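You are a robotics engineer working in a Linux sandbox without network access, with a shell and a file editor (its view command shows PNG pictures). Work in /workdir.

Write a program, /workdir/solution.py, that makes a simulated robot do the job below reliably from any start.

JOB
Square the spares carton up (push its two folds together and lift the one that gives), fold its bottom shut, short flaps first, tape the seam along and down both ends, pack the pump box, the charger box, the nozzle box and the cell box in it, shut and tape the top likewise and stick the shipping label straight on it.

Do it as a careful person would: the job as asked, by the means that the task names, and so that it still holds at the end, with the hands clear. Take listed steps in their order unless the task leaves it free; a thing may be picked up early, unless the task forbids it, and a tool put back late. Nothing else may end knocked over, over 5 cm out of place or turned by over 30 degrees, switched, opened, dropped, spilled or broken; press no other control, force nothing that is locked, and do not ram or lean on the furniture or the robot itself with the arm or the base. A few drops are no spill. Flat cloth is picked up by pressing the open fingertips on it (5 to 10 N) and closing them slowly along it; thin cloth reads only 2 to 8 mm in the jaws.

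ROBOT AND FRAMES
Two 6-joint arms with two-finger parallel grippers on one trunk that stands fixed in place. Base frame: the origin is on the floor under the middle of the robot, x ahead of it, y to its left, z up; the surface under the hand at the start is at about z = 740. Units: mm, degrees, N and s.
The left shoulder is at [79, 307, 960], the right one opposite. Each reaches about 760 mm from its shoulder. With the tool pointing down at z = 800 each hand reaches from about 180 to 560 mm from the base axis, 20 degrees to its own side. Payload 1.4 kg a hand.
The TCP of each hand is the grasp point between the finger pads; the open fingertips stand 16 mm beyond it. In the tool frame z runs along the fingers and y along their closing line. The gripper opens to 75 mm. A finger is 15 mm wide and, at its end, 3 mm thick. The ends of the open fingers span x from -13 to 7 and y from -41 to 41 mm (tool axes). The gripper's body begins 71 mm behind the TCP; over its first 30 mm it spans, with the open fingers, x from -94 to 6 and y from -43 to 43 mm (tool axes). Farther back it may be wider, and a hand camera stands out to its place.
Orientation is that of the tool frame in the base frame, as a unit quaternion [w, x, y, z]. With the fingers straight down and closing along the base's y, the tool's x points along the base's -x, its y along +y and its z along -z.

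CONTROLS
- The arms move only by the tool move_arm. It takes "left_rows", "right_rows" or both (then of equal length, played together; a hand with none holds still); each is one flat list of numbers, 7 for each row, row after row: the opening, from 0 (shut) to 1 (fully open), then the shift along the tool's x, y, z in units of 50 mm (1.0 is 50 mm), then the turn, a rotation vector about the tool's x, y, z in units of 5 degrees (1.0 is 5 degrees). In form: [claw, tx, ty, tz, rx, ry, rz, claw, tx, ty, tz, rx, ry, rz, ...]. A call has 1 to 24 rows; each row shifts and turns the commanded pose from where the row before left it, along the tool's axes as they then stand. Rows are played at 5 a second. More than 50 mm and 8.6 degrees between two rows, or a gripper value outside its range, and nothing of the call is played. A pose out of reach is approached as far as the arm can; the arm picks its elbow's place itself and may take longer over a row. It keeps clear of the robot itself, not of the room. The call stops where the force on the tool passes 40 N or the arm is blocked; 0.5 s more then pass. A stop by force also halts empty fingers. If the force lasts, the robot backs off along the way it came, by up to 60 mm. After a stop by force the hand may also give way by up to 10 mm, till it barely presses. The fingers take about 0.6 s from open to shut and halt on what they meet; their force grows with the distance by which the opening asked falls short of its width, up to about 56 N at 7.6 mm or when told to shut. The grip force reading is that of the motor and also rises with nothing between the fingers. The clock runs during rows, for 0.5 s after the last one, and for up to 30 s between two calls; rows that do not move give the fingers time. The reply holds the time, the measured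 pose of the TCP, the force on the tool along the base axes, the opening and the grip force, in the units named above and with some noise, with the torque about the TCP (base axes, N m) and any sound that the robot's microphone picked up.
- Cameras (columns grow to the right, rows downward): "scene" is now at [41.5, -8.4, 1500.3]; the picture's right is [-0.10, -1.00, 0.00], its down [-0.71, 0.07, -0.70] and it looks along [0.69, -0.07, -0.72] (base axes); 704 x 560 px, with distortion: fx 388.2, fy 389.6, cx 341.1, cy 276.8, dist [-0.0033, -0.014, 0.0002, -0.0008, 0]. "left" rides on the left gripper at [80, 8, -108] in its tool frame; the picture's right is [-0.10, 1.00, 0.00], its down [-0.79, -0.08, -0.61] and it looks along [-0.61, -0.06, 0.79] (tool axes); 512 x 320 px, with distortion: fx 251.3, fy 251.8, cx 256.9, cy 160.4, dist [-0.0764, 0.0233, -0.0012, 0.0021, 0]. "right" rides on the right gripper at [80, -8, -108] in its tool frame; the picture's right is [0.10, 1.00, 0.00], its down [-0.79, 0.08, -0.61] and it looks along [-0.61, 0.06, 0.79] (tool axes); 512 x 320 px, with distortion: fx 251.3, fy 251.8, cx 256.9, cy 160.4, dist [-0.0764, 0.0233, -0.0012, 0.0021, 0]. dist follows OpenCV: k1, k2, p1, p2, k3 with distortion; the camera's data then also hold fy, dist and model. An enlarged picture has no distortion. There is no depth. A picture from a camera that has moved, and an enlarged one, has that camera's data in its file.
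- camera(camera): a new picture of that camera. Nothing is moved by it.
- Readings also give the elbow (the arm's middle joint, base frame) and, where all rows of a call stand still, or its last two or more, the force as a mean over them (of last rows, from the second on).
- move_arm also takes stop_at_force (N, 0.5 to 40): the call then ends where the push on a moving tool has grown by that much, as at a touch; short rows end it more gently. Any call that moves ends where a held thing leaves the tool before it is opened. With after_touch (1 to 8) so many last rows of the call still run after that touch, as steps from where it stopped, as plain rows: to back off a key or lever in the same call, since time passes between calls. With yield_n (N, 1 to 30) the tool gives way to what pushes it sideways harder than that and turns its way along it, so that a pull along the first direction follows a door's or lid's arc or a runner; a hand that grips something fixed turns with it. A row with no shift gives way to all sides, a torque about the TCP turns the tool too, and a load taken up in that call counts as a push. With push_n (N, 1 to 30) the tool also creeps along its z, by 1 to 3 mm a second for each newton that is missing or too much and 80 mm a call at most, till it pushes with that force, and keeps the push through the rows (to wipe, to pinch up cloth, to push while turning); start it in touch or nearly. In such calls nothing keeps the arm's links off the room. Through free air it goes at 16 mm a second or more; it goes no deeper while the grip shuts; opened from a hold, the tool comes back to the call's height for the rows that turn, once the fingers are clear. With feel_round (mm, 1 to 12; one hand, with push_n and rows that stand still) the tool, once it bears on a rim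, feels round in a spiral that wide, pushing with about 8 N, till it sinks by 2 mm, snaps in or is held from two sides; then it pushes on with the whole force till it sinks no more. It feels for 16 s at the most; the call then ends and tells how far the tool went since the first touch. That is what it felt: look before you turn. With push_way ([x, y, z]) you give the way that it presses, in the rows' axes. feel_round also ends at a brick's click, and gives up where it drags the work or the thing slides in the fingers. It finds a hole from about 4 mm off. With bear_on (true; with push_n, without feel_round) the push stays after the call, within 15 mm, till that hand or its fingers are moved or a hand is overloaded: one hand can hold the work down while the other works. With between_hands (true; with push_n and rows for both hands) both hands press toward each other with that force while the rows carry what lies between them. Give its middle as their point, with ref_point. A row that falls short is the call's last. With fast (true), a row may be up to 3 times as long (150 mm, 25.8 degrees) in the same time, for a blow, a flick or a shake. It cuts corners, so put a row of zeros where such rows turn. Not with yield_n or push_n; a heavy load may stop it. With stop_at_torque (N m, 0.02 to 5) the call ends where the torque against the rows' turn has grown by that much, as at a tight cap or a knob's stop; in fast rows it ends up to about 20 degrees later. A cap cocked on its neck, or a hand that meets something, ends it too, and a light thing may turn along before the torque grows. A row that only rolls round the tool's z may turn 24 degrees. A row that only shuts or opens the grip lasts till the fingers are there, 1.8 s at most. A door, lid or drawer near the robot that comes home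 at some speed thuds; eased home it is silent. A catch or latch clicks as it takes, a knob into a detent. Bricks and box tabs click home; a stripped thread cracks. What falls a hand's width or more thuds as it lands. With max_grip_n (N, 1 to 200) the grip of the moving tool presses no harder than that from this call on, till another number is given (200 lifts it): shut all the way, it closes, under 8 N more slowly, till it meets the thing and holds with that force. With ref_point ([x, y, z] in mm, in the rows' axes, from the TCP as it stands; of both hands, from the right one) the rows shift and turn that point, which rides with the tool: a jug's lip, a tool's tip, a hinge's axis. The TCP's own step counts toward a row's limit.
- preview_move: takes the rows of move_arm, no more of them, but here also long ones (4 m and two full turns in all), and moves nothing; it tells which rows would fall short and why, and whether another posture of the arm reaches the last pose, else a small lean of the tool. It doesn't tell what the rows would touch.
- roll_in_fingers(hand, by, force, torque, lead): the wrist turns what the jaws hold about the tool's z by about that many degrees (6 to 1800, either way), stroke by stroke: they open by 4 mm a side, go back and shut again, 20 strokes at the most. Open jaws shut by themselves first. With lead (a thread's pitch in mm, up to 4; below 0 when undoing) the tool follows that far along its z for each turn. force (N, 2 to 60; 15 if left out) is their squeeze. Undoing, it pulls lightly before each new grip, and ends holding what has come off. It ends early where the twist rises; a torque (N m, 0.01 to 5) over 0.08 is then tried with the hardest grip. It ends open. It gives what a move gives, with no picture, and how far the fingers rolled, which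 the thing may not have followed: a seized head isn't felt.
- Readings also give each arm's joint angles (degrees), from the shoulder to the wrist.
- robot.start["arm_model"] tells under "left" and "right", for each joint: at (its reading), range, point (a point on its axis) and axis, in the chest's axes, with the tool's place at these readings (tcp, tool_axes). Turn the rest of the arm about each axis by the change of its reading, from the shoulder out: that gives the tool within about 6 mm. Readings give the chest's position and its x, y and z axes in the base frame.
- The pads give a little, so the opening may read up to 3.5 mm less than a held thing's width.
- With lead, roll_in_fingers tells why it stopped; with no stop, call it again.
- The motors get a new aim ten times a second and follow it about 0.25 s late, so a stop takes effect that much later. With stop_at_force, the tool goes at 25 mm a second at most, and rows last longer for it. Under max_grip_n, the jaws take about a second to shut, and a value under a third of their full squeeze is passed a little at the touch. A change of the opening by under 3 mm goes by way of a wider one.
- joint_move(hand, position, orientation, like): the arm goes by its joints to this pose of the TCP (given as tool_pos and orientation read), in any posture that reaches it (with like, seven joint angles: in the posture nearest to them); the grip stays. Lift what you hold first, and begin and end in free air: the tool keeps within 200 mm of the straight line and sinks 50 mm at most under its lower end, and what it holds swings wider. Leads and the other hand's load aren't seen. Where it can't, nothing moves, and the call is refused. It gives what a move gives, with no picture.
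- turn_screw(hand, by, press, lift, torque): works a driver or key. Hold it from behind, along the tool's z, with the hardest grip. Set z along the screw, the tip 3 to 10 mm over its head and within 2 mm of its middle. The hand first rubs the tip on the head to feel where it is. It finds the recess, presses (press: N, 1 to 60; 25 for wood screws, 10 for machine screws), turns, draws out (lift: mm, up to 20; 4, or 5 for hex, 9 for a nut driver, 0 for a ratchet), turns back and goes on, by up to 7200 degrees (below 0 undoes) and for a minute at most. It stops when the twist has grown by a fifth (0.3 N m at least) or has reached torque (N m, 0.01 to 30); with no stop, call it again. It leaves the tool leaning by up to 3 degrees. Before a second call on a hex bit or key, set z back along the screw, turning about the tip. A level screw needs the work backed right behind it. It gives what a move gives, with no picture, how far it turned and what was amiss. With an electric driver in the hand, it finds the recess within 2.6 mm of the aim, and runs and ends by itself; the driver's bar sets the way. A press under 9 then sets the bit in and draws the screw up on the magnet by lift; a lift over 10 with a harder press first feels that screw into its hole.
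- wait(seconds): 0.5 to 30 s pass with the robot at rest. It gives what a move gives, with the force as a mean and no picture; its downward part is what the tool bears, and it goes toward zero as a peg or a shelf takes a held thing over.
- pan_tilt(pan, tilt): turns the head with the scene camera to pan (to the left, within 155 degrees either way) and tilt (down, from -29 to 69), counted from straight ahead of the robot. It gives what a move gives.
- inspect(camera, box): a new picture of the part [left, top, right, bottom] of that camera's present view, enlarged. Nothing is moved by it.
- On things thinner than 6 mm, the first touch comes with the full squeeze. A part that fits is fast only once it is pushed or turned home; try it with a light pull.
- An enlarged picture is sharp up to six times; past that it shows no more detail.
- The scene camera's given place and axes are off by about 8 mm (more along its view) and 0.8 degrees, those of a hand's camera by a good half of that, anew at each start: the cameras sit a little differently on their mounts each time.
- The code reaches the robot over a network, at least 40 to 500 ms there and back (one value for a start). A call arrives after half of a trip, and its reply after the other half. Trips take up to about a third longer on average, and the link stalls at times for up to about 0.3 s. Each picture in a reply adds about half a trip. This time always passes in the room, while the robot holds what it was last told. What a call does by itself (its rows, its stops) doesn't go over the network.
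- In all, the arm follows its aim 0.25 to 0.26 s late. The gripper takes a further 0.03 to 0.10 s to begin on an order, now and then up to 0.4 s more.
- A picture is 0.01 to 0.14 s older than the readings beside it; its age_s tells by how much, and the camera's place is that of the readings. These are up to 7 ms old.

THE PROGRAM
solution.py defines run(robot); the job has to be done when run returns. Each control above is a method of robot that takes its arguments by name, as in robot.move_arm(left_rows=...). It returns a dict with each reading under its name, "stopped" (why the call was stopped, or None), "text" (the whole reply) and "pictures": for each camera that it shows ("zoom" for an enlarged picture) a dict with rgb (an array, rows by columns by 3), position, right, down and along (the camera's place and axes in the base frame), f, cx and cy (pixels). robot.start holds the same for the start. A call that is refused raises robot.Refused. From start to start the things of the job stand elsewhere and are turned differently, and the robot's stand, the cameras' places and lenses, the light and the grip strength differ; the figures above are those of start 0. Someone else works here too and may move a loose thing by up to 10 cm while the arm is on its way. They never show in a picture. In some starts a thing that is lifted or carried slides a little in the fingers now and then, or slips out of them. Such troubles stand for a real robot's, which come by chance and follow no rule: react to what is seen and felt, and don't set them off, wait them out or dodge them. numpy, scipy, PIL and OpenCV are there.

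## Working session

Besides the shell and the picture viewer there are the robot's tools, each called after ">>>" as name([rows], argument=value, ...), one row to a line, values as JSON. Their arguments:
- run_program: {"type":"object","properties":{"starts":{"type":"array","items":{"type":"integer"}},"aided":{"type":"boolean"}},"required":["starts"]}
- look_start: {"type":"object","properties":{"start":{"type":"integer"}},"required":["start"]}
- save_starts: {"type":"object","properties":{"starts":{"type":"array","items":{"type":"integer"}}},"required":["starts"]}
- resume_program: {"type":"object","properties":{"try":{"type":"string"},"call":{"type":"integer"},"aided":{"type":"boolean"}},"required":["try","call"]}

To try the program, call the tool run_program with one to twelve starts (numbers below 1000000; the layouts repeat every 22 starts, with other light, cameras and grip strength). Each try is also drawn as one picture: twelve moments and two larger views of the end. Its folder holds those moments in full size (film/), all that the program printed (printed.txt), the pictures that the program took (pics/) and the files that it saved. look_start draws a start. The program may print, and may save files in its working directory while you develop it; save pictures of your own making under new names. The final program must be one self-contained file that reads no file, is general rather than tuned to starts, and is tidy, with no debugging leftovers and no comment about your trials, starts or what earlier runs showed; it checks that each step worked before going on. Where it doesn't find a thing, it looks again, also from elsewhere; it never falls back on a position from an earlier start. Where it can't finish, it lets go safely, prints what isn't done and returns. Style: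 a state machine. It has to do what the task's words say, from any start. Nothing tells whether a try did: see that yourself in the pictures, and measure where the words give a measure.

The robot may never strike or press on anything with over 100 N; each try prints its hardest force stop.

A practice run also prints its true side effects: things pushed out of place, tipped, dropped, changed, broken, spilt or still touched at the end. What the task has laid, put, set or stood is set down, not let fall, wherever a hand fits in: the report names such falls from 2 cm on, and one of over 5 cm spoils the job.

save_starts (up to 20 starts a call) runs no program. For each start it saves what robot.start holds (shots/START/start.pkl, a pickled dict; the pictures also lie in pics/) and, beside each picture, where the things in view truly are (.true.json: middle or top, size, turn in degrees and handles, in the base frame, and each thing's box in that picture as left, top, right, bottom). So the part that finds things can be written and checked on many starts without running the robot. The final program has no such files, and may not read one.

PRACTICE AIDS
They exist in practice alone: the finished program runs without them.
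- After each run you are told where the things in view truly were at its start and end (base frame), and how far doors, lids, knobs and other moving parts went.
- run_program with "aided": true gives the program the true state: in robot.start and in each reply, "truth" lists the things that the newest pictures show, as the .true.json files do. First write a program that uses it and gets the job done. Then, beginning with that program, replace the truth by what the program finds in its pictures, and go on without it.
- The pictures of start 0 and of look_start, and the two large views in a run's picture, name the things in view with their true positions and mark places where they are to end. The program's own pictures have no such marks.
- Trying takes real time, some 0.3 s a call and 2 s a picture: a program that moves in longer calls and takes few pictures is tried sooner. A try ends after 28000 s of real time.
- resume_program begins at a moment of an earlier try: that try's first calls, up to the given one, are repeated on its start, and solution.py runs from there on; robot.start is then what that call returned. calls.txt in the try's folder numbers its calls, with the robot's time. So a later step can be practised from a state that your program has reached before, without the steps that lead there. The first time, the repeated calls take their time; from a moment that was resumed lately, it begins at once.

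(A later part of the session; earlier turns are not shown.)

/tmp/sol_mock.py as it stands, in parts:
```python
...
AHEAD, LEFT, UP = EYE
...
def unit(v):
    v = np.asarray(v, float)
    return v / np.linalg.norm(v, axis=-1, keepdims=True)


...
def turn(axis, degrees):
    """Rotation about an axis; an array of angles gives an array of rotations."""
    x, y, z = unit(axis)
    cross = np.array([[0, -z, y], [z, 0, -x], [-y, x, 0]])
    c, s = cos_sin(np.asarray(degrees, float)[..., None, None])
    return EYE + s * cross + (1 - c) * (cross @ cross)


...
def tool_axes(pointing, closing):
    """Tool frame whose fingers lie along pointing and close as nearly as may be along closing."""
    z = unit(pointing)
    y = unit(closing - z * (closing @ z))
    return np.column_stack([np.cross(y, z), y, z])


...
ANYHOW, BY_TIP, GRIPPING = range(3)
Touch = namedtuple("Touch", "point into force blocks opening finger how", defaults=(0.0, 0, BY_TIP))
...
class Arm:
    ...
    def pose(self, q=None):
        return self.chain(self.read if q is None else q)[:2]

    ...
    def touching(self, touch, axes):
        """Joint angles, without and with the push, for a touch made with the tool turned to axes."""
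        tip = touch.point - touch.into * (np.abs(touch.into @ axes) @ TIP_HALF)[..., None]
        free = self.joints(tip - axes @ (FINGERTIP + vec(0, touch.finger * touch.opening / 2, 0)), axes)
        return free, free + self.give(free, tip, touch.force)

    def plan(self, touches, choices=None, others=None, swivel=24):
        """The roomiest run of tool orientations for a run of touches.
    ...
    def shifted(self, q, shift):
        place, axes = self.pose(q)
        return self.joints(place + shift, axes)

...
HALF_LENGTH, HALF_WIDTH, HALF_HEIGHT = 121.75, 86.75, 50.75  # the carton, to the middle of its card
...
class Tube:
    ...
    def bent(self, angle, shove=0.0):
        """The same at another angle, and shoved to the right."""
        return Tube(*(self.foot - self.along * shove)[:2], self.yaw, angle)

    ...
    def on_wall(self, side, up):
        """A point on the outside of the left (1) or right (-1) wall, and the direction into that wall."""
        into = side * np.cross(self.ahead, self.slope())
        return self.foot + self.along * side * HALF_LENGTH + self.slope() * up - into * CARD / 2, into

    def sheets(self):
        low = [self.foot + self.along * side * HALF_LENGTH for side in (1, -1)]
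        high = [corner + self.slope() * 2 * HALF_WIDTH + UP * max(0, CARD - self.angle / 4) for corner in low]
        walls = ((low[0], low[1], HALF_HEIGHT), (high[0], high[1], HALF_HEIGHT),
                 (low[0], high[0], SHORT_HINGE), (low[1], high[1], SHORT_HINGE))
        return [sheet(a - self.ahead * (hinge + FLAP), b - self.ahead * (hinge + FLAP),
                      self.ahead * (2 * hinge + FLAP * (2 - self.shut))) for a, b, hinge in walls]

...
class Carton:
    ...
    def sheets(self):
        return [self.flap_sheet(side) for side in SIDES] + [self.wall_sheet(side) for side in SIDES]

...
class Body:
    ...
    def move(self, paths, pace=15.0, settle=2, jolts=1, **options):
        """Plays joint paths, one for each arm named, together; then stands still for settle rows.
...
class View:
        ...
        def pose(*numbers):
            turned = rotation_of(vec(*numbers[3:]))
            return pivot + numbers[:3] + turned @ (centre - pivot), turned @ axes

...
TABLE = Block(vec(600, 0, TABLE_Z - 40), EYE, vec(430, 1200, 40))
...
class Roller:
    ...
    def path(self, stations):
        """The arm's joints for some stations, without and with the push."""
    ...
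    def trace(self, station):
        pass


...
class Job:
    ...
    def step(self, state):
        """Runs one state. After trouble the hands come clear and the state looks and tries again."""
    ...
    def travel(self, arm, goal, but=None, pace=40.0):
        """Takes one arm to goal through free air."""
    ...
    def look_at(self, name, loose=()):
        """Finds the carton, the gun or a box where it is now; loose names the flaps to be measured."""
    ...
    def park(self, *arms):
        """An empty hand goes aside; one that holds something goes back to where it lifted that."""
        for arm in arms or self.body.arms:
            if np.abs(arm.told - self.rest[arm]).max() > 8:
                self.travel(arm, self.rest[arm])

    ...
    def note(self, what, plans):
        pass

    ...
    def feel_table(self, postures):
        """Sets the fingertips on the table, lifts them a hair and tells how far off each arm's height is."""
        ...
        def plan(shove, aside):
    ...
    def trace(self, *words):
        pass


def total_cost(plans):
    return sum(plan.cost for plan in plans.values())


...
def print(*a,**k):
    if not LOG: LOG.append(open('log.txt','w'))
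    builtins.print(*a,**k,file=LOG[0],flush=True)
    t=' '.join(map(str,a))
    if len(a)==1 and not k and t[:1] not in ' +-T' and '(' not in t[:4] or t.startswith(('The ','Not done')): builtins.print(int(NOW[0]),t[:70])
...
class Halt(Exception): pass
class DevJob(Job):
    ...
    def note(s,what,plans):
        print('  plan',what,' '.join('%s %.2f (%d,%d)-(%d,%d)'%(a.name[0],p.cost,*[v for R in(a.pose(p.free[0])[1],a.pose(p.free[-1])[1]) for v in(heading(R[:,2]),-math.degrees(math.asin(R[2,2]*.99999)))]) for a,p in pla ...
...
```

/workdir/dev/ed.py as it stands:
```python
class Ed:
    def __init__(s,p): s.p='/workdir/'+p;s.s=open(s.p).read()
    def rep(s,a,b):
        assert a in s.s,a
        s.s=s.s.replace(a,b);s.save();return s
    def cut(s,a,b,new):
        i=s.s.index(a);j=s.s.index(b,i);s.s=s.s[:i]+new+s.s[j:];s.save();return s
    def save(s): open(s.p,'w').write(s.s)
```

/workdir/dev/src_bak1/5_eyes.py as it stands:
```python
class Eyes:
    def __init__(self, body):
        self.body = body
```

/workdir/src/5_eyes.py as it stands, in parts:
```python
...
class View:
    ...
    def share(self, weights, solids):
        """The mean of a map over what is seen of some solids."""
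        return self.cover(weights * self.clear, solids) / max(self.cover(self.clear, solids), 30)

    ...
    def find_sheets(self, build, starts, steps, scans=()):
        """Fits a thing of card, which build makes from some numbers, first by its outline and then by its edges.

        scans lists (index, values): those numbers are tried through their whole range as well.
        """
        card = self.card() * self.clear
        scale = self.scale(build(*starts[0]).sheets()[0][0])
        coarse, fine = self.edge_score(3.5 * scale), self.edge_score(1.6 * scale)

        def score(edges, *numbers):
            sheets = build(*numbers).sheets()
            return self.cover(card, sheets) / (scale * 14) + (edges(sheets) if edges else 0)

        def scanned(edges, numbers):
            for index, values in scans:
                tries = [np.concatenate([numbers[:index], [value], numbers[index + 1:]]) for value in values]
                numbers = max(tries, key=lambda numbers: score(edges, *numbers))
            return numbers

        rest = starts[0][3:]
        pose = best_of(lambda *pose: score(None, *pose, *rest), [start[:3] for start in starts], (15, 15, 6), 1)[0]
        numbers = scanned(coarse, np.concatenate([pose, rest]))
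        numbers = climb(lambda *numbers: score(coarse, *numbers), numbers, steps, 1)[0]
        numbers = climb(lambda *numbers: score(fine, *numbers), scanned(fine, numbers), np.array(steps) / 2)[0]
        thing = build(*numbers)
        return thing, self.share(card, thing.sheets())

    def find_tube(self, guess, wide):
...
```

View /tmp/m.png

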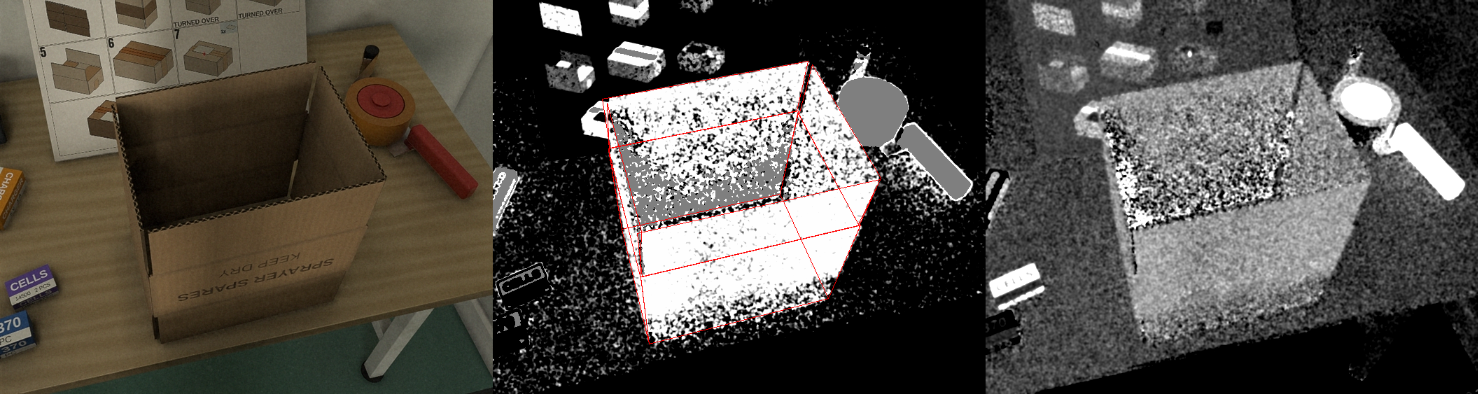

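```bash
cd /workdir && python3 - <<'E'
import sys;sys.path.insert(0,'dev')
from ed import Ed
e=Ed('src/5_eyes.py')
e.rep('''        return thing, self.share(card, thing.sheets())
''','''        return thing, self.share(card, thing.sheets()) / max(0.7, self.share(np.abs(card), thing.sheets()))
''')
E
grep -A22 -m1 "== pop_open" runs/080_start102/log.txt | cut -c1-230; echo ....;  grep -A18 "== pop_open" runs/080_start102/log.txt | sed -n 62,80p | cut -c1-230; echo; grep -A16 -m1 "== pop_open" runs/080_start103/log.txt | cut -c1-230
```

```text
== pop_open 312
  plan pop l 6.61 (-65,65)-(-65,65) r 1.97 (50,60)-(50,60)
pop_open: the pump is in the way
  plan ferry l 0.41 (-16,89)-(-7,89)
    grip pump 35.0 tcp [411.2  75.4 768. ] box-in-tool [-6.8  1.5 11. ] dyaw -0.5 tilt 0 F [ 0.1  0.  -1. ] 
    load pump tcp [385.9 178.8 793.1] box-in-tool [-3.2 -6.8 11. ] dyaw -1.0 tilt 1 F [ 0.2 -0.   0.8] 
== pop_open 356
  plan pop l 0.30 (-34,49)-(-34,49) r 1.97 (50,60)-(50,60)
    table -0.3 0.2 l[ 2.2 -1.8 -5.4] r[ 0.3  0.6 -2.5] [475.0, -150.0, 742.0] y-90 t0 
    pop 0 3.0 l tip[434.7 -23.8 743.1] F[ 0.  -2.2 -0.4] lag 15/3/2 r tip[ 439.8 -433.9  742.5] F[-0.   2.7  0.4] lag 16/4/3 [475.0, -149.0, 742.0] y-90 t0 
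    pop 0 6.0 l tip[434.3 -23.8 743. ] F[ 0.3 -5.4 -2.4] lag 28/6/4 r tip[ 439.4 -432.   743.3] F[0.1 5.5 0. ] lag 32/7/5 [475.0, -149.0, 742.0] y-90 t0 
    pop 0 9.0 l tip[433.8 -25.3 743.5] F[ 0.5 -8.4 -4.3] lag 40/8/6 r tip[ 440.1 -430.9  743.9] F[-0.   8.3 -0.1] lag 50/11/7 [475.0, -149.0, 742.0] y-90 t0 
    pop 0 12.0 l tip[433.7 -26.  743.8] F[  0.5 -11.2  -6. ] lag 53/11/8 r tip[ 440.3 -430.3  744.2] F[-0.2 11.2 -0.2] lag 67/15/10 [475.0, -149.0, 742.0] y-90 t0 
    pop 30 12.0 l tip[433.7 -26.  743.8] F[  0.4 -10.9  -6. ] lag 51/10/7 r tip[ 446.7 -421.   825.5] F[-1.4 11.9 -1.4] lag 74/16/10 [477.0, -146.0, 766.0] y-89 t12 
    pop 36 12.0 l tip[433.5 -25.9 743.5] F[ 0.2 -9.8 -5.2] lag 46/9/7 r tip[ 448.4 -417.2  841. ] F[-1.1 11.9 -2. ] lag 72/16/10 [477.0, -145.0, 771.0] y-89 t14 
    pop 42 12.1 l tip[434.  -25.2 743.5] F[ 0.4 -8.9 -4.8] lag 42/9/6 r tip[ 451.5 -413.3  854.7] F[-1.1 11.9 -2.1] lag 73/16/10 [478.0, -144.0, 775.0] y-88 t16 
    pop 48 12.7 l tip[433.7 -25.  743.3] F[ 0.4 -7.8 -4.2] lag 37/8/5 r tip[ 453.7 -408.3  870.1] F[-0.8 12.2 -3.4] lag 73/17/10 [479.0, -142.0, 779.0] y-88 t18 
    pop 54 12.9 l tip[434.1 -24.5 743.4] F[ 0.6 -6.9 -3.8] lag 32/7/5 r tip[ 457.9 -403.9  881.4] F[-0.8 12.5 -3.4] lag 76/17/11 [480.0, -141.0, 783.0] y-87 t20 
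    pop 60 l tip[435.5 -20.5 743.4] F[ 1.  -3.5 -2. ] lag 16/3/2 r tip[ 460.7 -397.3  892.9] F[-0.9  9.8 -2.3] lag 60/14/9 [481.0, -136.0, 786.0] y-87 t22 
== square 420
  missing ['carton']
  see tube [ 474.3 -138.6] yaw 1.0 ang 0.0 err [-2  6  1 -2]
  see tube [ 474.2 -139.6] yaw 0.9 ang 0.0 err [-2  5  1 -2]
....
    pop 42 11.8 l tip[433.6 -23.6 743.6] F[ 0.8 -9.1 -5.1] lag 38/7/5 r tip[ 462.8 -411.7  855.4] F[-1.5 11.6 -2.2] lag 76/17/9 [481.0, -142.0, 774.0] y-87 t16 
    pop 48 12.2 l tip[433.3 -23.  743.1] F[ 0.7 -8.  -4.4] lag 34/7/4 r tip[ 465.8 -406.8  869.8] F[-1.2 11.9 -2.7] lag 77/17/10 [482.0, -140.0, 779.0] y-86 t18 
    pop 54 12.4 l tip[433.5 -22.2 742.9] F[ 0.8 -7.1 -3.9] lag 30/6/4 r tip[ 470.9 -401.1  884.4] F[-1.4 11.9 -3.4] lag 80/18/10 [483.0, -138.0, 783.0] y-86 t20 
    pop 60 l tip[434.8 -18.2 743.5] F[ 0.8 -3.8 -2.4] lag 16/3/2 r tip[ 475.3 -394.   897.4] F[-1.5  9.  -2.2] lag 61/14/8 [485.0, -133.0, 787.0] y-85 t22 
== square 611
  missing ['carton']
  see tube [ 477.4 -136.9] yaw 2.9 ang 0.0 err [-2  6  1 -2]
  see tube [ 477.5 -136.9] yaw 2.9 ang 0.0 err [-1  6  1 -2]
== pop_open 611
  plan pop l 0.36 (-32,49)-(-32,49) r 2.15 (41,53)-(41,53)
    table 0.3 0.5 l[ 3.2 -2.8 -6.9] r[ 0.9  0.5 -3.2] [479.0, -143.0, 742.0] y-88 t0 
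    pop 0 3.0 l tip[435.1 -16.8 745.2] F[ 0.9 -3.3 -1.9] lag 16/3/2 r tip[ 454.8 -428.5  743.6] F[-0.2  2.7 -0.1] lag 17/4/2 [480.0, -142.0, 742.0] y-88 t0 
    pop 0 6.0 l tip[434.4 -18.9 745.7] F[ 0.9 -6.  -3.6] lag 27/6/4 r tip[ 454.  -427.   743.6] F[-0.2  5.6 -0.1] lag 35/8/5 [480.0, -142.0, 742.0] y-88 t0 
    pop 0 9.0 l tip[434.5 -19.2 745.5] F[ 1.3 -9.  -5.3] lag 41/8/6 r tip[ 454.  -425.5  744.2] F[-0.3  8.4 -0.3] lag 52/12/7 [480.0, -142.0, 742.0] y-88 t0 
    pop 0 12.0 l tip[434.2 -20.  745.8] F[  1.5 -11.9  -7.1] lag 53/11/8 r tip[ 454.  -423.7  744.9] F[-0.3 11.2 -0.6] lag 69/16/9 [480.0, -142.0, 742.0] y-88 t0 
    pop 30 12.0 l tip[433.6 -19.  745. ] F[  1.5 -11.7  -7.1] lag 52/11/7 r tip[ 456.3 -413.7  825. ] F[-1.5 12.  -1.3] lag 75/17/10 [480.0, -139.0, 765.0] y-88 t11 
    pop 36 12.1 l tip[432.9 -17.8 743.8] F[  1.  -10.3  -6.1] lag 48/10/7 r tip[ 458.2 -409.3  841.7] F[-1.2 11.9 -2.2] lag 73/17/9 [481.0, -136.0, 770.0] y-87 t14 
    pop 42 12.0 l tip[434.1 -16.8 744.2] F[ 1.2 -9.7 -5.8] lag 44/9/6 r tip[ 460.4 -404.5  855.8] F[-1.1 11.7 -2.4] lag 73/17/10 [481.0, -135.0, 775.0] y-87 t16 
    pop 48 12.2 l tip[434.1 -16.4 743.9] F[ 1.  -8.6 -5.1] lag 40/8/6 r tip[ 463.1 -399.8  870. ] F[-1.  11.8 -3. ] lag 74/17/10 [482.0, -133.0, 779.0] y-86 t18 

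== pop_open 268
  plan pop l 0.45 (-67,54)-(-67,54) r 2.74 (32,45)-(32,45)
    table 2.2 2.2 l[ 0.7 -2.  -4.3] r[ 1.8  0.5 -4. ] [475.0, -200.0, 742.0] y-90 t0 
    pop 0 3.0 l tip[467.  -77.9 747.9] F[ 0.2 -2.8 -1.1] lag 11/2/2 r tip[ 469.2 -488.9  745. ] F[ 0.2  2.6 -0.1] lag 20/4/2 [475.0, -199.0, 742.0] y-90 t0 
    pop 0 6.0 l tip[466.5 -78.4 746.2] F[-0.  -5.3 -2.2] lag 22/4/3 r tip[ 468.2 -486.6  744.4] F[0.1 5.4 0.1] lag 38/8/4 [475.0, -198.0, 742.0] y-90 t0 
    pop 0 9.0 l tip[465.9 -79.2 746.3] F[-0.  -8.2 -3.9] lag 32/6/4 r tip[ 466.9 -485.1  744.3] F[ 0.5  8.2 -0.2] lag 56/12/7 [474.0, -198.0, 742.0] y-90 t0 
    pop 0 12.0 l tip[465.8 -80.4 746.6] F[ -0.3 -10.7  -5.4] lag 42/7/5 r tip[ 466.7 -483.7  744.4] F[ 0.5 11.1 -0.2] lag 74/16/9 [474.0, -198.0, 742.0] y-90 t0 
    pop 30 10.5 l tip[465.7 -80.2 746.5] F[ -0.2 -10.4  -5.4] lag 41/7/5 r tip[ 464.8 -457.1  828.5] F[ 0.4 10.2 -2.7] lag 65/15/7 [474.0, -199.0, 742.0] y-91 t0 lw=34.5
    pop 36 9.0 l tip[465.1 -80.1 745.8] F[-0.1 -9.4 -4.7] lag 36/6/4 r tip[ 464.7 -445.4  844.3] F[ 0.1  8.5 -3.3] lag 56/12/7 [474.0, -199.0, 742.0] y-91 t0 lw=41.5
    pop 42 6.4 l tip[465.1 -80.3 746.3] F[-0.2 -8.1 -4.2] lag 32/5/4 r tip[ 458.3 -417.8  858.7] F[ 1.1  5.5 -3.5] lag 33/7/3 [472.0, -201.0, 742.0] y-91 t0 lw=54.8
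    pop 48 1.8 l tip[464.8 -81.6 746.4] F[-0.2 -6.5 -3.4] lag 27/4/3 r tip[ 450.2 -398.2  859.2] F[-0.3  2.   0.1] lag 15/3/1 [469.0, -203.0, 743.0] y-92 t0 lw=62
    pop 54 l tip[464.6 -79.7 746. ] F[-0.1 -1.2 -0.2] lag 8/1/1 r tip[ 461.7 -398.4  885.4] F[0.1 0.8 0. ] lag 7/1/1 [473.0, -202.0, 756.0] y-90 t6 lw=56.1
== square 335
  see tube [ 465.9 -195.1] yaw 0.9 ang 16.6 err [-9  5  0  1]
== raise_walls 335
  plan raise l 0.89 (-83,53)-(-84,32) r 0.03 (90,87)-(-89,66)
    raise 0 l[ 0.  -2.  -2.4] r[ 0.1  0.8 -0.3] [475.0, -196.0, 742.0] y-89 t0 lw=15.5
```

```bash
cd /workdir; for r in runs/07[3-9]_* runs/080_*; do echo $r $(grep -c "== pop_open" $r/log.txt) $(grep -m1 "plan pop" $r/log.txt); done
```

```text
24-
runs/073_start0 9 == pop_open 270 plan pop l 0.53 (-56,63)-(-56,63) r 0.39 (32,45)-(32,45)
runs/073_start10 8 == pop_open 339 plan pop l 0.47 (-33,49)-(-33,49) r 4.64 (36,49)-(36,49)
runs/073_start2 9 == pop_open 422 plan pop l 14.39 (-29,40)-(-29,40) r 0.37 (32,45)-(32,45)
runs/073_start6 1 == pop_open 256 plan pop l 0.24 (-70,65)-(-70,65) r 1.35 (53,63)-(53,63)
runs/074_start10 1 plan pop l 0.45 (-33,49)-(-33,49) r 0.46 (33,45)-(33,45)
runs/075_start10 0
runs/076_start0 1 plan pop l 1.66 (-63,58)-(-63,58) r 3.06 (32,45)-(32,45)
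runs/077_start10 5 plan pop l 0.45 (-34,49)-(-34,49) r 6.22 (36,49)-(36,49)
runs/077_start2 2 plan pop l 14.14 (-29,40)-(-29,40) r 2.58 (32,45)-(32,45)
runs/077_start21 0
runs/077_start6 3 plan pop l 0.21 (-70,65)-(-70,65) r 1.63 (53,63)-(53,63)
runs/079_start6 0
runs/080_start10 4 plan pop l 0.43 (-34,49)-(-34,49) r 6.58 (36,49)-(36,49)
runs/080_start100 1 plan pop l 0.17 (-59,63)-(-59,63) r 0.25 (36,53)-(36,53)
runs/080_start101 3 plan pop l 1.48 (-49,60)-(-49,60) r 2.31 (29,40)-(29,40)
runs/080_start102 9 plan pop l 6.61 (-65,65)-(-65,65) r 1.97 (50,60)-(50,60)
runs/080_start103 1 plan pop l 0.45 (-67,54)-(-67,54) r 2.74 (32,45)-(32,45)
runs/080_start2 3 plan pop l 11.94 (-62,52)-(-62,52) r 2.68 (39,53)-(39,53)
runs/080_start21 3 plan pop l 0.23 (-57,63)-(-57,63) r 1.51 (29,40)-(29,40)
runs/080_start6 2 plan pop l 0.21 (-70,65)-(-70,65) r 1.63 (53,63)-(53,63)
```

```bash
cd /workdir && cat /tmp/mockA.txt; cat > dev/x_pop.py <<'E'
def attempt(self,hardest,left_up=0.,until=12,lleans=(22,28,33),rleans=(22,28,33),asides=(0,-18,18,-36,36),down=9,pace=16.,right_up=0.):
    tube = self.look_at('carton')
    if tube.angle>7: print('OPENED');raise Halt()
    inward = {self.left: -tube.along, self.right: tube.along}
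    room = self.room()[1:] + [TABLE._replace(centre=TABLE.centre - UP * 2)]
    def touches(angle, squeeze, aside):
        fold = tube.foot + tube.along * (HALF_LENGTH - 1) + tube.ahead * aside - UP+UP*left_up
        lifted = tube.bent(angle).on_wall(-1, 168)[0] + tube.ahead * aside + UP * (1+right_up)
        line = unit(fold - lifted)
        hold = -tube.along * squeeze * (line @ tube.along) - UP * np.clip(squeeze * 0.6 - 1, 0, down)
        return {self.left: Touch(fold, -tube.along, hold, room, how=ANYHOW), self.right: Touch(lifted, tube.along, line * squeeze, room, how=ANYHOW)}
    def plan_at(aside):
        plans = {}
        for arm, way in inward.items():
            leans = itertools.product(lleans if arm is self.left else rleans, range(-10, 46, 5), (1, -1))
            choices = [tool_axes(turn(tube.along, -forward) @ (way * math.tan(math.radians(lean)) - UP), tube.along * sign) for lean, forward, sign in leans]
            first = touches(0, 22, aside)[arm]
            run_up = first._replace(point=first.point - way * 24)
            plans[arm] = arm.plan([run_up, first, touches(60, 3, aside)[arm]], np.array(choices), swivel=0)
        return total_cost(plans) + abs(aside) / 100, aside, plans
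    _, aside, plans = min(map(plan_at, asides), key=lambda option: option[0])
    self.note("pop %g"%aside, plans)
    def posture(angle, squeeze):
        return {arm: arm.touching(touch._replace(point=touch.point + UP * level[arm]), arm.pose(plans[arm].free[0])[1])[1] for arm, touch in touches(angle, squeeze, aside).items()}
    level = dict.fromkeys(plans, 0.0)
    beside = {arm: arm.shifted(q, -inward[arm] * 24) for arm, q in posture(0.0, 0.0).items()}
    for arm, q in beside.items():
        arm.opening = 0.0
        self.travel(arm, arm.shifted(q, UP * 40))
    level = self.feel_table(beside)
    self.body.move(posture(0.0, 0.0), pace=5.0, settle=0)
    for squeeze in (3.0, 6.0, 9.0, 12.0):
        self.body.move(posture(0.0, squeeze), pace=8.0, jolts=0)
    self.trace("pop", 0, squeeze)
    for h in hardest:
        lift = [posture(angle, np.interp(angle, (until, until+18), (h, 12))) for angle in range(0, until+19, 6)]
        self.body.move({arm: [step[arm] for step in lift] for arm in plans}, pace=pace, jolts=0)
        self.trace("pop", until+18, h)
        if self.body.robot.truth['spares carton left wall']['now']>10: print('POPPED %g'%h);raise Halt()
        self.body.move(posture(0.,12.),pace=10.,jolts=0)
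        self.trace("pop", 0, 12)
    self.body.move(posture(0, 0.0), pace=10.0)
    self.body.move({arm: arm.shifted(arm.told, UP * 25 - inward[arm] * 35) for arm in plans}, pace=10.0)
    self.park()
def exp(s):
    for kw in VARS:
        print('Var '+str(kw)[:60]);attempt(s,**kw)
    raise Halt()
DevJob.exp=exp
E
python3 dev/build.py at=080_start102:pop_open:1 STATE=exp x=x_pop.py VERBOSE=pop RECOVER=0 "VARS=[dict(hardest=(18,21,24,27),left_up=2.5,down=0,lleans=(38,42)),dict(hardest=(18,21,24,27),until=24),dict(hardest=(21,24,27,30,33),pace=10.)]"
```

```text
0 [ 420. -280.] 1789s 683calls 46cpu pop:0.2/3.6 carry:0.0/3.6 carry:0.1/2.3 carry:0.5/2.2 in:1.1 in:1.6 drag:0.2 in:1.6 in:1.1 drag:0.5 in:1.2 in:1.1 <The job is done.>
1 [ 387. -150.] 1719s 666calls 56cpu <raise_walls: gun> <raise_walls: pump> in:0.9 in:1.3 in:1.4 in:0.9 in:1.0 in:0.9 <The job is done.>
2 [ 420. -250.] 1799s 690calls 29cpu pop:13.1/2.6 <pop_open: charger> pop:0.2/2.6 <raise_walls: pump> in:1.0 in:1.5 in:1.6 in:1.0 in:1.2 in:1.0 <The job is done.>
3 [ 420. -150.] 1763s 684calls 35cpu pop:0.2/2.6 <raise_walls: pump> in:0.9 in:1.4 drag:0.4 in:1.5 in:0.9 in:1.0 ferry:2.0 in:0.9 label:1.8 <The job is done.>
5 [ 447. -150.] 1789s 688calls 50cpu pop:0.8/3.0 in:0.9 in:1.5 drag:0.2 in:1.6 in:0.9 drag:0.1 in:1.0 in:0.9 <The job is done.>
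resume 080_start102 call 203 356.1 356.1
```

>>> resume_program(try="080_start102", call=203, aided=true)

```text
start 102: the program ran to its end; ended at 465 s after 43 calls; force stops 0; side effects: sp carton left is still touched; sp carton right is still touched; sp nozzle is still touched; picture: runs/083_start102/film.png
truly, at the start (base frame, mm): spares carton middle [475.0, -150.0, 742.0], turned -90.0 degrees; pump box middle [415.0, 69.0, 757.0], turned -79.0 degrees; spares carton inside top [430.0, -150.0, 828.0], turned -90.0 degrees; charger box middle [602.0, 46.0, 757.0], turned 127.0 degrees; nozzle box middle [491.0, 30.0, 754.0], turned 74.0 degrees; cell box middle [488.0, 152.0, 751.0], turned 69.0 degrees; shipping label middle [715.0, 60.0, 815.0], turned -90.0 degrees; spares carton left bottom flap middle [385.0, -115.0, 749.0], turned to 0.0 degrees (shut 90.0, open 0.0); spares carton front bottom flap middle [381.0, -150.0, 742.0], turned to 0.0 degrees (shut 90.0, open 0.0); spares carton left wall middle [475.0, -115.0, 749.0], turned to 2.0 degrees (shut 90.0, open 0.0); spares carton back bottom flap middle [381.0, -320.0, 752.0], turned to 0.0 degrees (shut 90.0, open 0.0); folded teal t-shirt middle [357.0, 396.0, 769.0], turned -89.0 degrees; folded teal t-shirt middle [365.0, 387.0, 749.0], turned -91.0 degrees; spares carton back wall middle [475.0, -320.0, 752.0], turned to 178.0 degrees (shut 90.0, open 0.0); spares carton left top flap middle [565.0, -115.0, 749.0], turned to 0.0 degrees (shut 90.0, open 0.0); spares carton front top flap middle [569.0, -150.0, 742.0], turned to 0.0 degrees (shut 90.0, open 0.0)
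truly, at the end (base frame, mm): spares carton middle [491.0, -91.0, 742.0], turned -101.0 degrees; pump box middle [392.0, 171.0, 757.0], turned -1.0 degrees; spares carton inside top [448.0, -82.0, 828.0], turned -101.0 degrees; charger box middle [606.0, 57.0, 757.0], turned 137.0 degrees; nozzle box middle [497.0, 71.0, 754.0], turned 79.0 degrees; cell box middle [488.0, 152.0, 751.0], turned 69.0 degrees; shipping label middle [715.0, 60.0, 815.0], turned -90.0 degrees; spares carton right wall middle [459.0, -255.0, 814.0], turned to 57.3 degrees (shut 90.0, open 0.0); spares carton left wall middle [506.0, -17.0, 816.0], turned to 57.3 degrees (shut 90.0, open 0.0); spares carton right top flap middle [547.0, -273.0, 814.0], turned to 0.0 degrees (shut 90.0, open 0.0); spares carton left top flap middle [594.0, -34.0, 816.0], turned to 0.0 degrees (shut 90.0, open 0.0); spares carton back wall middle [473.0, -181.0, 889.0], turned to 122.7 degrees (shut 90.0, open 0.0); spares carton left bottom flap middle [418.0, 1.0, 816.0], turned to 0.3 degrees (shut 90.0, open 0.0); spares carton right bottom flap middle [370.0, -237.0, 814.0], turned to -0.0 degrees (shut 90.0, open 0.0); spares carton back top flap middle [565.0, -199.0, 889.0], turned to 0.0 degrees (shut 90.0, open 0.0); spares carton front top flap middle [583.0, -109.0, 742.0], turned to 0.2 degrees (shut 90.0, open 0.0)
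truly, parts that move: spares carton left bottom flap turns from 90 (shut) to 0 (open) degrees: 0 at the start, 0 to 0.3 on the way, 0.3 at the end; spares carton front bottom flap turns from 90 (shut) to 0 (open) degrees: 0 at the start, 0 to 0.1 on the way, 0.1 at the end; spares carton left wall turns from 90 (shut) to 0 (open) degrees: 2 at the start, 2 to 57.3 on the way, 57.3 at the end; spares carton back bottom flap turns from 90 (shut) to 0 (open) degrees: 0 at the start, 0 to 0 on the way, 0 at the end; spares carton back wall turns from 90 (shut) to 0 (open) degrees: 178 at the start, 122.7 to 178 on the way, 122.7 at the end; spares carton left top flap turns from 90 (shut) to 0 (open) degrees: 0 at the start, 0 to 0 on the way, 0 at the end; spares carton front top flap turns from 90 (shut) to 0 (open) degrees: 0 at the start, 0 to 0.2 on the way, 0.2 at the end; spares carton back top flap turns from 90 (shut) to 0 (open) degrees: 0 at the start, 0 to 0 on the way, 0 at the end
358 Var {'hardest': (18, 21, 24, 27), 'left_up': 2.5, 'down': 0, 'll
432 Var {'hardest': (18, 21, 24, 27), 'until': 24}
465 POPPED 18
465 HALT
```

```bash
cd /workdir && cut -c1-215 runs/083_start102/log.txt | sed 's/lag [0-9]*\/[0-9]*\//J/g'; cat /tmp/mockA.txt | tail -n +5
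```

```text
resume 356.1 358.8 pop_open
== exp 358
Var {'hardest': (18, 21, 24, 27), 'left_up': 2.5, 'down': 0, 'll
  see tube [ 473.3 -143.5] yaw 0.8 ang 0.0 err [-2  6  1 -2]
  plan pop -36 l 1.00 (-56,37)-(-56,37) r 1.97 (50,60)-(50,60)
    pop 0 12.0 l tip[426.1 -70.  784.8] F[-0.  -0.2  0.5] J0 r tip[ 418.4 -369.6  753.8] F[ 0.6  1.4 -0.9] J1 [495.0, -93.0, 742.0] y-100 t0 
    pop 30 18 l tip[426.9 -74.4 791.4] F[ 0.4  0.2 -0.1] J1 r tip[ 416.9 -348.4  830.5] F[-0.1 -0.5  0.6] J0 [495.0, -89.0, 742.0] y-100 t0 
    pop 0 12 l tip[426.7 -73.9 790.7] F[ 0.3 -0.2  0. ] J0 r tip[ 418.7 -364.8  756.2] F[ 0.1  0.7 -0.9] J1 [495.0, -89.0, 742.0] y-100 t0 
    pop 30 21 l tip[427.1 -72.7 791.1] F[ 0.3 -0.5 -0.7] J0 r tip[ 416.5 -347.8  830.8] F[ 0.2 -0.6  0.4] J1 [495.0, -89.0, 742.0] y-100 t0 
    pop 0 12 l tip[426.6 -72.3 790.5] F[ 0.3 -0.9 -0.7] J0 r tip[ 419.  -363.6  755.9] F[-0.1  0.3 -0.6] J1 [495.0, -89.0, 742.0] y-100 t0 
    pop 30 24 l tip[427.  -73.  791.4] F[ 0.4 -0.6 -0.7] J0 r tip[ 416.6 -347.6  830.6] F[-0.1 -0.6  0.7] J0 [495.0, -89.0, 742.0] y-100 t0 
    pop 0 12 l tip[426.5 -72.7 790.8] F[ 0.5 -0.9 -0.6] J0 r tip[ 417.8 -363.2  754.9] F[ 0.3  0.3 -0.4] J1 [495.0, -89.0, 742.0] y-100 t0 
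    pop 30 27 l tip[427.5 -72.9 789.5] F[-0.   0.4 -0. ] J0 r tip[ 418.9 -347.5  830.4] F[-0.2 -0.8  0.8] J1 [495.0, -89.0, 742.0] y-100 t0 
    pop 0 12 l tip[426.4 -72.4 788.9] F[ 0.1 -0.1 -0.2] J0 r tip[ 418.  -363.9  754.8] F[ 0.5  0.3 -0.6] J1 [495.0, -89.0, 742.0] y-100 t0 
Var {'hardest': (18, 21, 24, 27), 'until': 24}
  see tube [493.  -81.1] yaw -9.6 ang 0.5 err [-2  8  0 -2]
  plan pop 18 l 5.52 (-66,49)-(-66,49) r 0.22 (34,57)-(34,57)
    pop 0 12.0 l tip[528.4  32.4 743. ] F[ -1.9 -10.7  -5.8] J6 r tip[ 464.3 -368.   743.3] F[ 1.6 10.9  0.6] J11 [495.0, -87.0, 742.0] y-100 t0 
    pop 42 18 l tip[525.8  30.6 743.2] F[-2.  -9.6 -5.6] J5 r tip[ 467.7 -295.   860.7] F[ 0.5  4.7 -2.2] J3 [491.0, -91.0, 742.0] y-101 t0 lw=57.2
POPPED 18
HALT
5 [ 447. -150.] 1789s 688calls 50cpu pop:0.8/3.0 in:0.9 in:1.5 drag:0.2 in:1.6 in:0.9 drag:0.1 in:1.0 in:0.9 <The job is done.>
4 [ 340. -160.] 1734s 673calls 85cpu pop:3.9/7.1 <pop_open: gun> pop:1.1/4.0 carry:0.2/2.0 <stand: cell> in:0.8 in:1.3 in:1.4 in:0.8 in:1.0 in:0.8 <The job is done.>
6 [ 439. -150.] 1742s 670calls 48cpu in:0.9 in:1.5 in:1.6 in:0.9 drag:0.1 in:1.0 in:0.9 <The job is done.>
7 [ 420. -170.] 1738s 675calls 39cpu pop:0.2/1.6 in:0.9 in:1.4 in:1.4 in:0.9 drag:0.1 in:1.0 in:0.9 <The job is done.>
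8 [ 420. -270.] 1703s 649calls 37cpu pop:0.8/3.0 carry:0.1/4.7 carry:0.1/1.9 carry:0.4/1.8 in:1.1 in:1.6 in:1.6 in:1.1 in:1.2 in:1.1 <The job is done.>
9 [ 462. -160.] 1896s 728calls 38cpu pop:2.2/1.8 <pop_open: pump> pop:0.2/1.6 carry:1.6/0.3 ferry:16.0 <pack: nozzle> drag:0.0 ferry:16.0 <pack: nozzle> ferry:1.8 in:0.9 in:1.5 drag:1.6 drag:0.0 in:1.6 in:0.9 in:1.1 drag:0.1 in:0.9 <The job is done.>
10 [ 420. -150.] 1708s 660calls 43cpu pop:0.4/6.3 <pop_open: gun> pop:0.4/2.0 in:0.9 in:1.4 ferry:5.3 in:1.5 in:0.9 in:1.0 in:0.9 <The job is done.>
```

```bash
cd /workdir && export OMP_NUM_THREADS=1 OPENBLAS_NUM_THREADS=1; python3 dev/build.py at=080_start102:pop_open:1 STATE=exp x=x_pop.py VERBOSE=pop RECOVER=0 "VARS=[dict(hardest=(15,18,21,24,27),until=24),dict(hardest=(15,18,21,24,27),until=24,rleans=(33,)),dict(hardest=(15,18,21,24,27),until=24,asides=(0,18))]"
```

```text
resume 080_start102 call 203 356.1 356.1
```

>>> resume_program(try="080_start102", call=203, aided=true)

```text
start 102: the program ran to its end; ended at 480 s after 45 calls; force stops 0; side effects: sp carton right is still touched; sp carton left is still touched; picture: runs/084_start102/film.png
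truly, at the start (base frame, mm): spares carton middle [475.0, -150.0, 742.0], turned -90.0 degrees; pump box middle [415.0, 69.0, 757.0], turned -79.0 degrees; spares carton inside top [430.0, -150.0, 828.0], turned -90.0 degrees; charger box middle [602.0, 46.0, 757.0], turned 127.0 degrees; nozzle box middle [491.0, 30.0, 754.0], turned 74.0 degrees; cell box middle [488.0, 152.0, 751.0], turned 69.0 degrees; shipping label middle [715.0, 60.0, 815.0], turned -90.0 degrees; spares carton left bottom flap middle [385.0, -115.0, 749.0], turned to 0.0 degrees (shut 90.0, open 0.0); spares carton front bottom flap middle [381.0, -150.0, 742.0], turned to 0.0 degrees (shut 90.0, open 0.0); spares carton left wall middle [475.0, -115.0, 749.0], turned to 2.0 degrees (shut 90.0, open 0.0); spares carton back bottom flap middle [381.0, -320.0, 752.0], turned to 0.0 degrees (shut 90.0, open 0.0); folded teal t-shirt middle [357.0, 396.0, 769.0], turned -89.0 degrees; folded teal t-shirt middle [365.0, 387.0, 749.0], turned -91.0 degrees; spares carton back wall middle [475.0, -320.0, 752.0], turned to 178.0 degrees (shut 90.0, open 0.0); spares carton left top flap middle [565.0, -115.0, 749.0], turned to 0.0 degrees (shut 90.0, open 0.0); spares carton front top flap middle [569.0, -150.0, 742.0], turned to 0.0 degrees (shut 90.0, open 0.0)
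truly, at the end (base frame, mm): spares carton middle [464.0, -173.0, 743.0], turned -88.0 degrees; pump box middle [392.0, 171.0, 757.0], turned -1.0 degrees; spares carton inside top [420.0, -174.0, 830.0], turned -88.0 degrees; charger box middle [602.0, 46.0, 757.0], turned 127.0 degrees; nozzle box middle [491.0, 30.0, 754.0], turned 74.0 degrees; cell box middle [488.0, 152.0, 751.0], turned 69.0 degrees; shipping label middle [715.0, 60.0, 815.0], turned -90.0 degrees; spares carton right bottom flap middle [381.0, -335.0, 821.0], turned to -0.0 degrees (shut 90.0, open 0.0); spares carton right wall middle [471.0, -332.0, 821.0], turned to 63.1 degrees (shut 90.0, open 0.0); spares carton left bottom flap middle [371.0, -92.0, 821.0], turned to 0.0 degrees (shut 90.0, open 0.0); spares carton left wall middle [461.0, -89.0, 821.0], turned to 63.1 degrees (shut 90.0, open 0.0); spares carton back bottom flap middle [373.0, -252.0, 899.0], turned to 0.0 degrees (shut 90.0, open 0.0); spares carton back wall middle [467.0, -248.0, 899.0], turned to 116.9 degrees (shut 90.0, open 0.0); spares carton front bottom flap middle [371.0, -176.0, 743.0], turned to 0.1 degrees (shut 90.0, open 0.0); spares carton right top flap middle [560.0, -328.0, 821.0], turned to -0.0 degrees (shut 90.0, open 0.0); spares carton left top flap middle [551.0, -85.0, 821.0], turned to 0.0 degrees (shut 90.0, open 0.0)
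truly, parts that move: spares carton left bottom flap turns from 90 (shut) to 0 (open) degrees: 0 at the start, 0 to 0 on the way, 0 at the end; spares carton front bottom flap turns from 90 (shut) to 0 (open) degrees: 0 at the start, 0 to 0.1 on the way, 0.1 at the end; spares carton left wall turns from 90 (shut) to 0 (open) degrees: 2 at the start, 2 to 63.1 on the way, 63.1 at the end; spares carton back bottom flap turns from 90 (shut) to 0 (open) degrees: 0 at the start, 0 to 0 on the way, 0 at the end; spares carton back wall turns from 90 (shut) to 0 (open) degrees: 178 at the start, 116.9 to 178 on the way, 116.9 at the end; spares carton left top flap turns from 90 (shut) to 0 (open) degrees: 0 at the start, 0 to 0 on the way, 0 at the end; spares carton front top flap turns from 90 (shut) to 0 (open) degrees: 0 at the start, 0 to 0.2 on the way, 0.2 at the end; spares carton back top flap turns from 90 (shut) to 0 (open) degrees: 0 at the start, 0 to 0 on the way, 0 at the end
358 Var {'hardest': (15, 18, 21, 24, 27), 'until': 24}
440 Var {'hardest': (15, 18, 21, 24, 27), 'until': 24, 'rleans': (33
479 POPPED 18
479 HALT
```

```bash
cd /workdir && cut -c1-215 runs/084_start102/log.txt | sed 's/lag [0-9]*\/[0-9]*\//J/g' | grep -v "pop 0 12 "
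```

```text
resume 356.1 358.7 pop_open
== exp 358
Var {'hardest': (15, 18, 21, 24, 27), 'until': 24}
  see tube [ 473.1 -143.6] yaw 0.6 ang 0.4 err [-2  6  1 -2]
  plan pop -36 l 0.30 (-34,49)-(-34,49) r 1.93 (50,60)-(50,60)
    pop 0 12.0 l tip[433.7 -25.8 743.2] F[  0.1 -11.   -5.4] J8 r tip[ 439.7 -429.   744.2] F[-0.3 11.1 -0.1] J10 [475.0, -148.0, 742.0] y-90 t0 
    pop 42 15 l tip[434.  -26.1 744. ] F[  0.3 -10.8  -5.8] J8 r tip[ 450.5 -412.5  855. ] F[-0.9 13.6 -3. ] J11 [478.0, -144.0, 775.0] y-88 t16 
    pop 42 18 l tip[433.3 -25.3 742.8] F[  0.2 -10.6  -5.5] J8 r tip[ 451.5 -412.3  854.9] F[-1.5 13.6 -2.6] J11 [478.0, -144.0, 775.0] y-88 t16 
    pop 42 21 l tip[434.3 -25.4 743.3] F[  0.1 -10.7  -5.5] J8 r tip[ 451.  -411.9  854.1] F[-1.4 13.6 -2.4] J11 [478.0, -144.0, 775.0] y-88 t16 
    pop 42 24 l tip[433.7 -25.5 742.9] F[ -0.1 -10.1  -5.2] J7 r tip[ 451.8 -412.3  855.3] F[-1.  13.7 -2.9] J11 [478.0, -144.0, 775.0] y-88 t16 
    pop 42 27 l tip[434.  -25.2 743. ] F[  0.1 -10.2  -5.4] J7 r tip[ 448.3 -412.5  853.5] F[-0.6 13.3 -2.9] J11 [477.0, -144.0, 774.0] y-89 t16 
Var {'hardest': (15, 18, 21, 24, 27), 'until': 24, 'rleans': (33
  see tube [ 472.8 -141.7] yaw 0.8 ang 0.4 err [-2  7  1 -2]
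  plan pop -36 l 0.30 (-34,49)-(-34,49) r 2.22 (57,49)-(57,49)
    pop 0 12.0 l tip[434.5 -23.6 743.4] F[ -0.1 -10.6  -5.2] J8 r tip[ 441.  -428.4  746.8] F[ 0.1 11.3 -0.6] J8 [475.0, -147.0, 742.0] y-90 t0 
    pop 42 15 l tip[434.1 -24.1 743.4] F[-0.2 -9.9 -5.1] J7 r tip[ 448.8 -412.   855.1] F[-0.3 14.4 -3.7] J10 [477.0, -143.0, 773.0] y-89 t15 
    pop 42 18 l tip[417.5 -44.9 745.2] F[ 1.  -6.2 -3.8] J3 r tip[ 425.  -353.   862.1] F[ 0.   4.3 -1.7] J2 [465.0, -171.0, 742.0] y-88 t0 lw=63
POPPED 18
HALT
```

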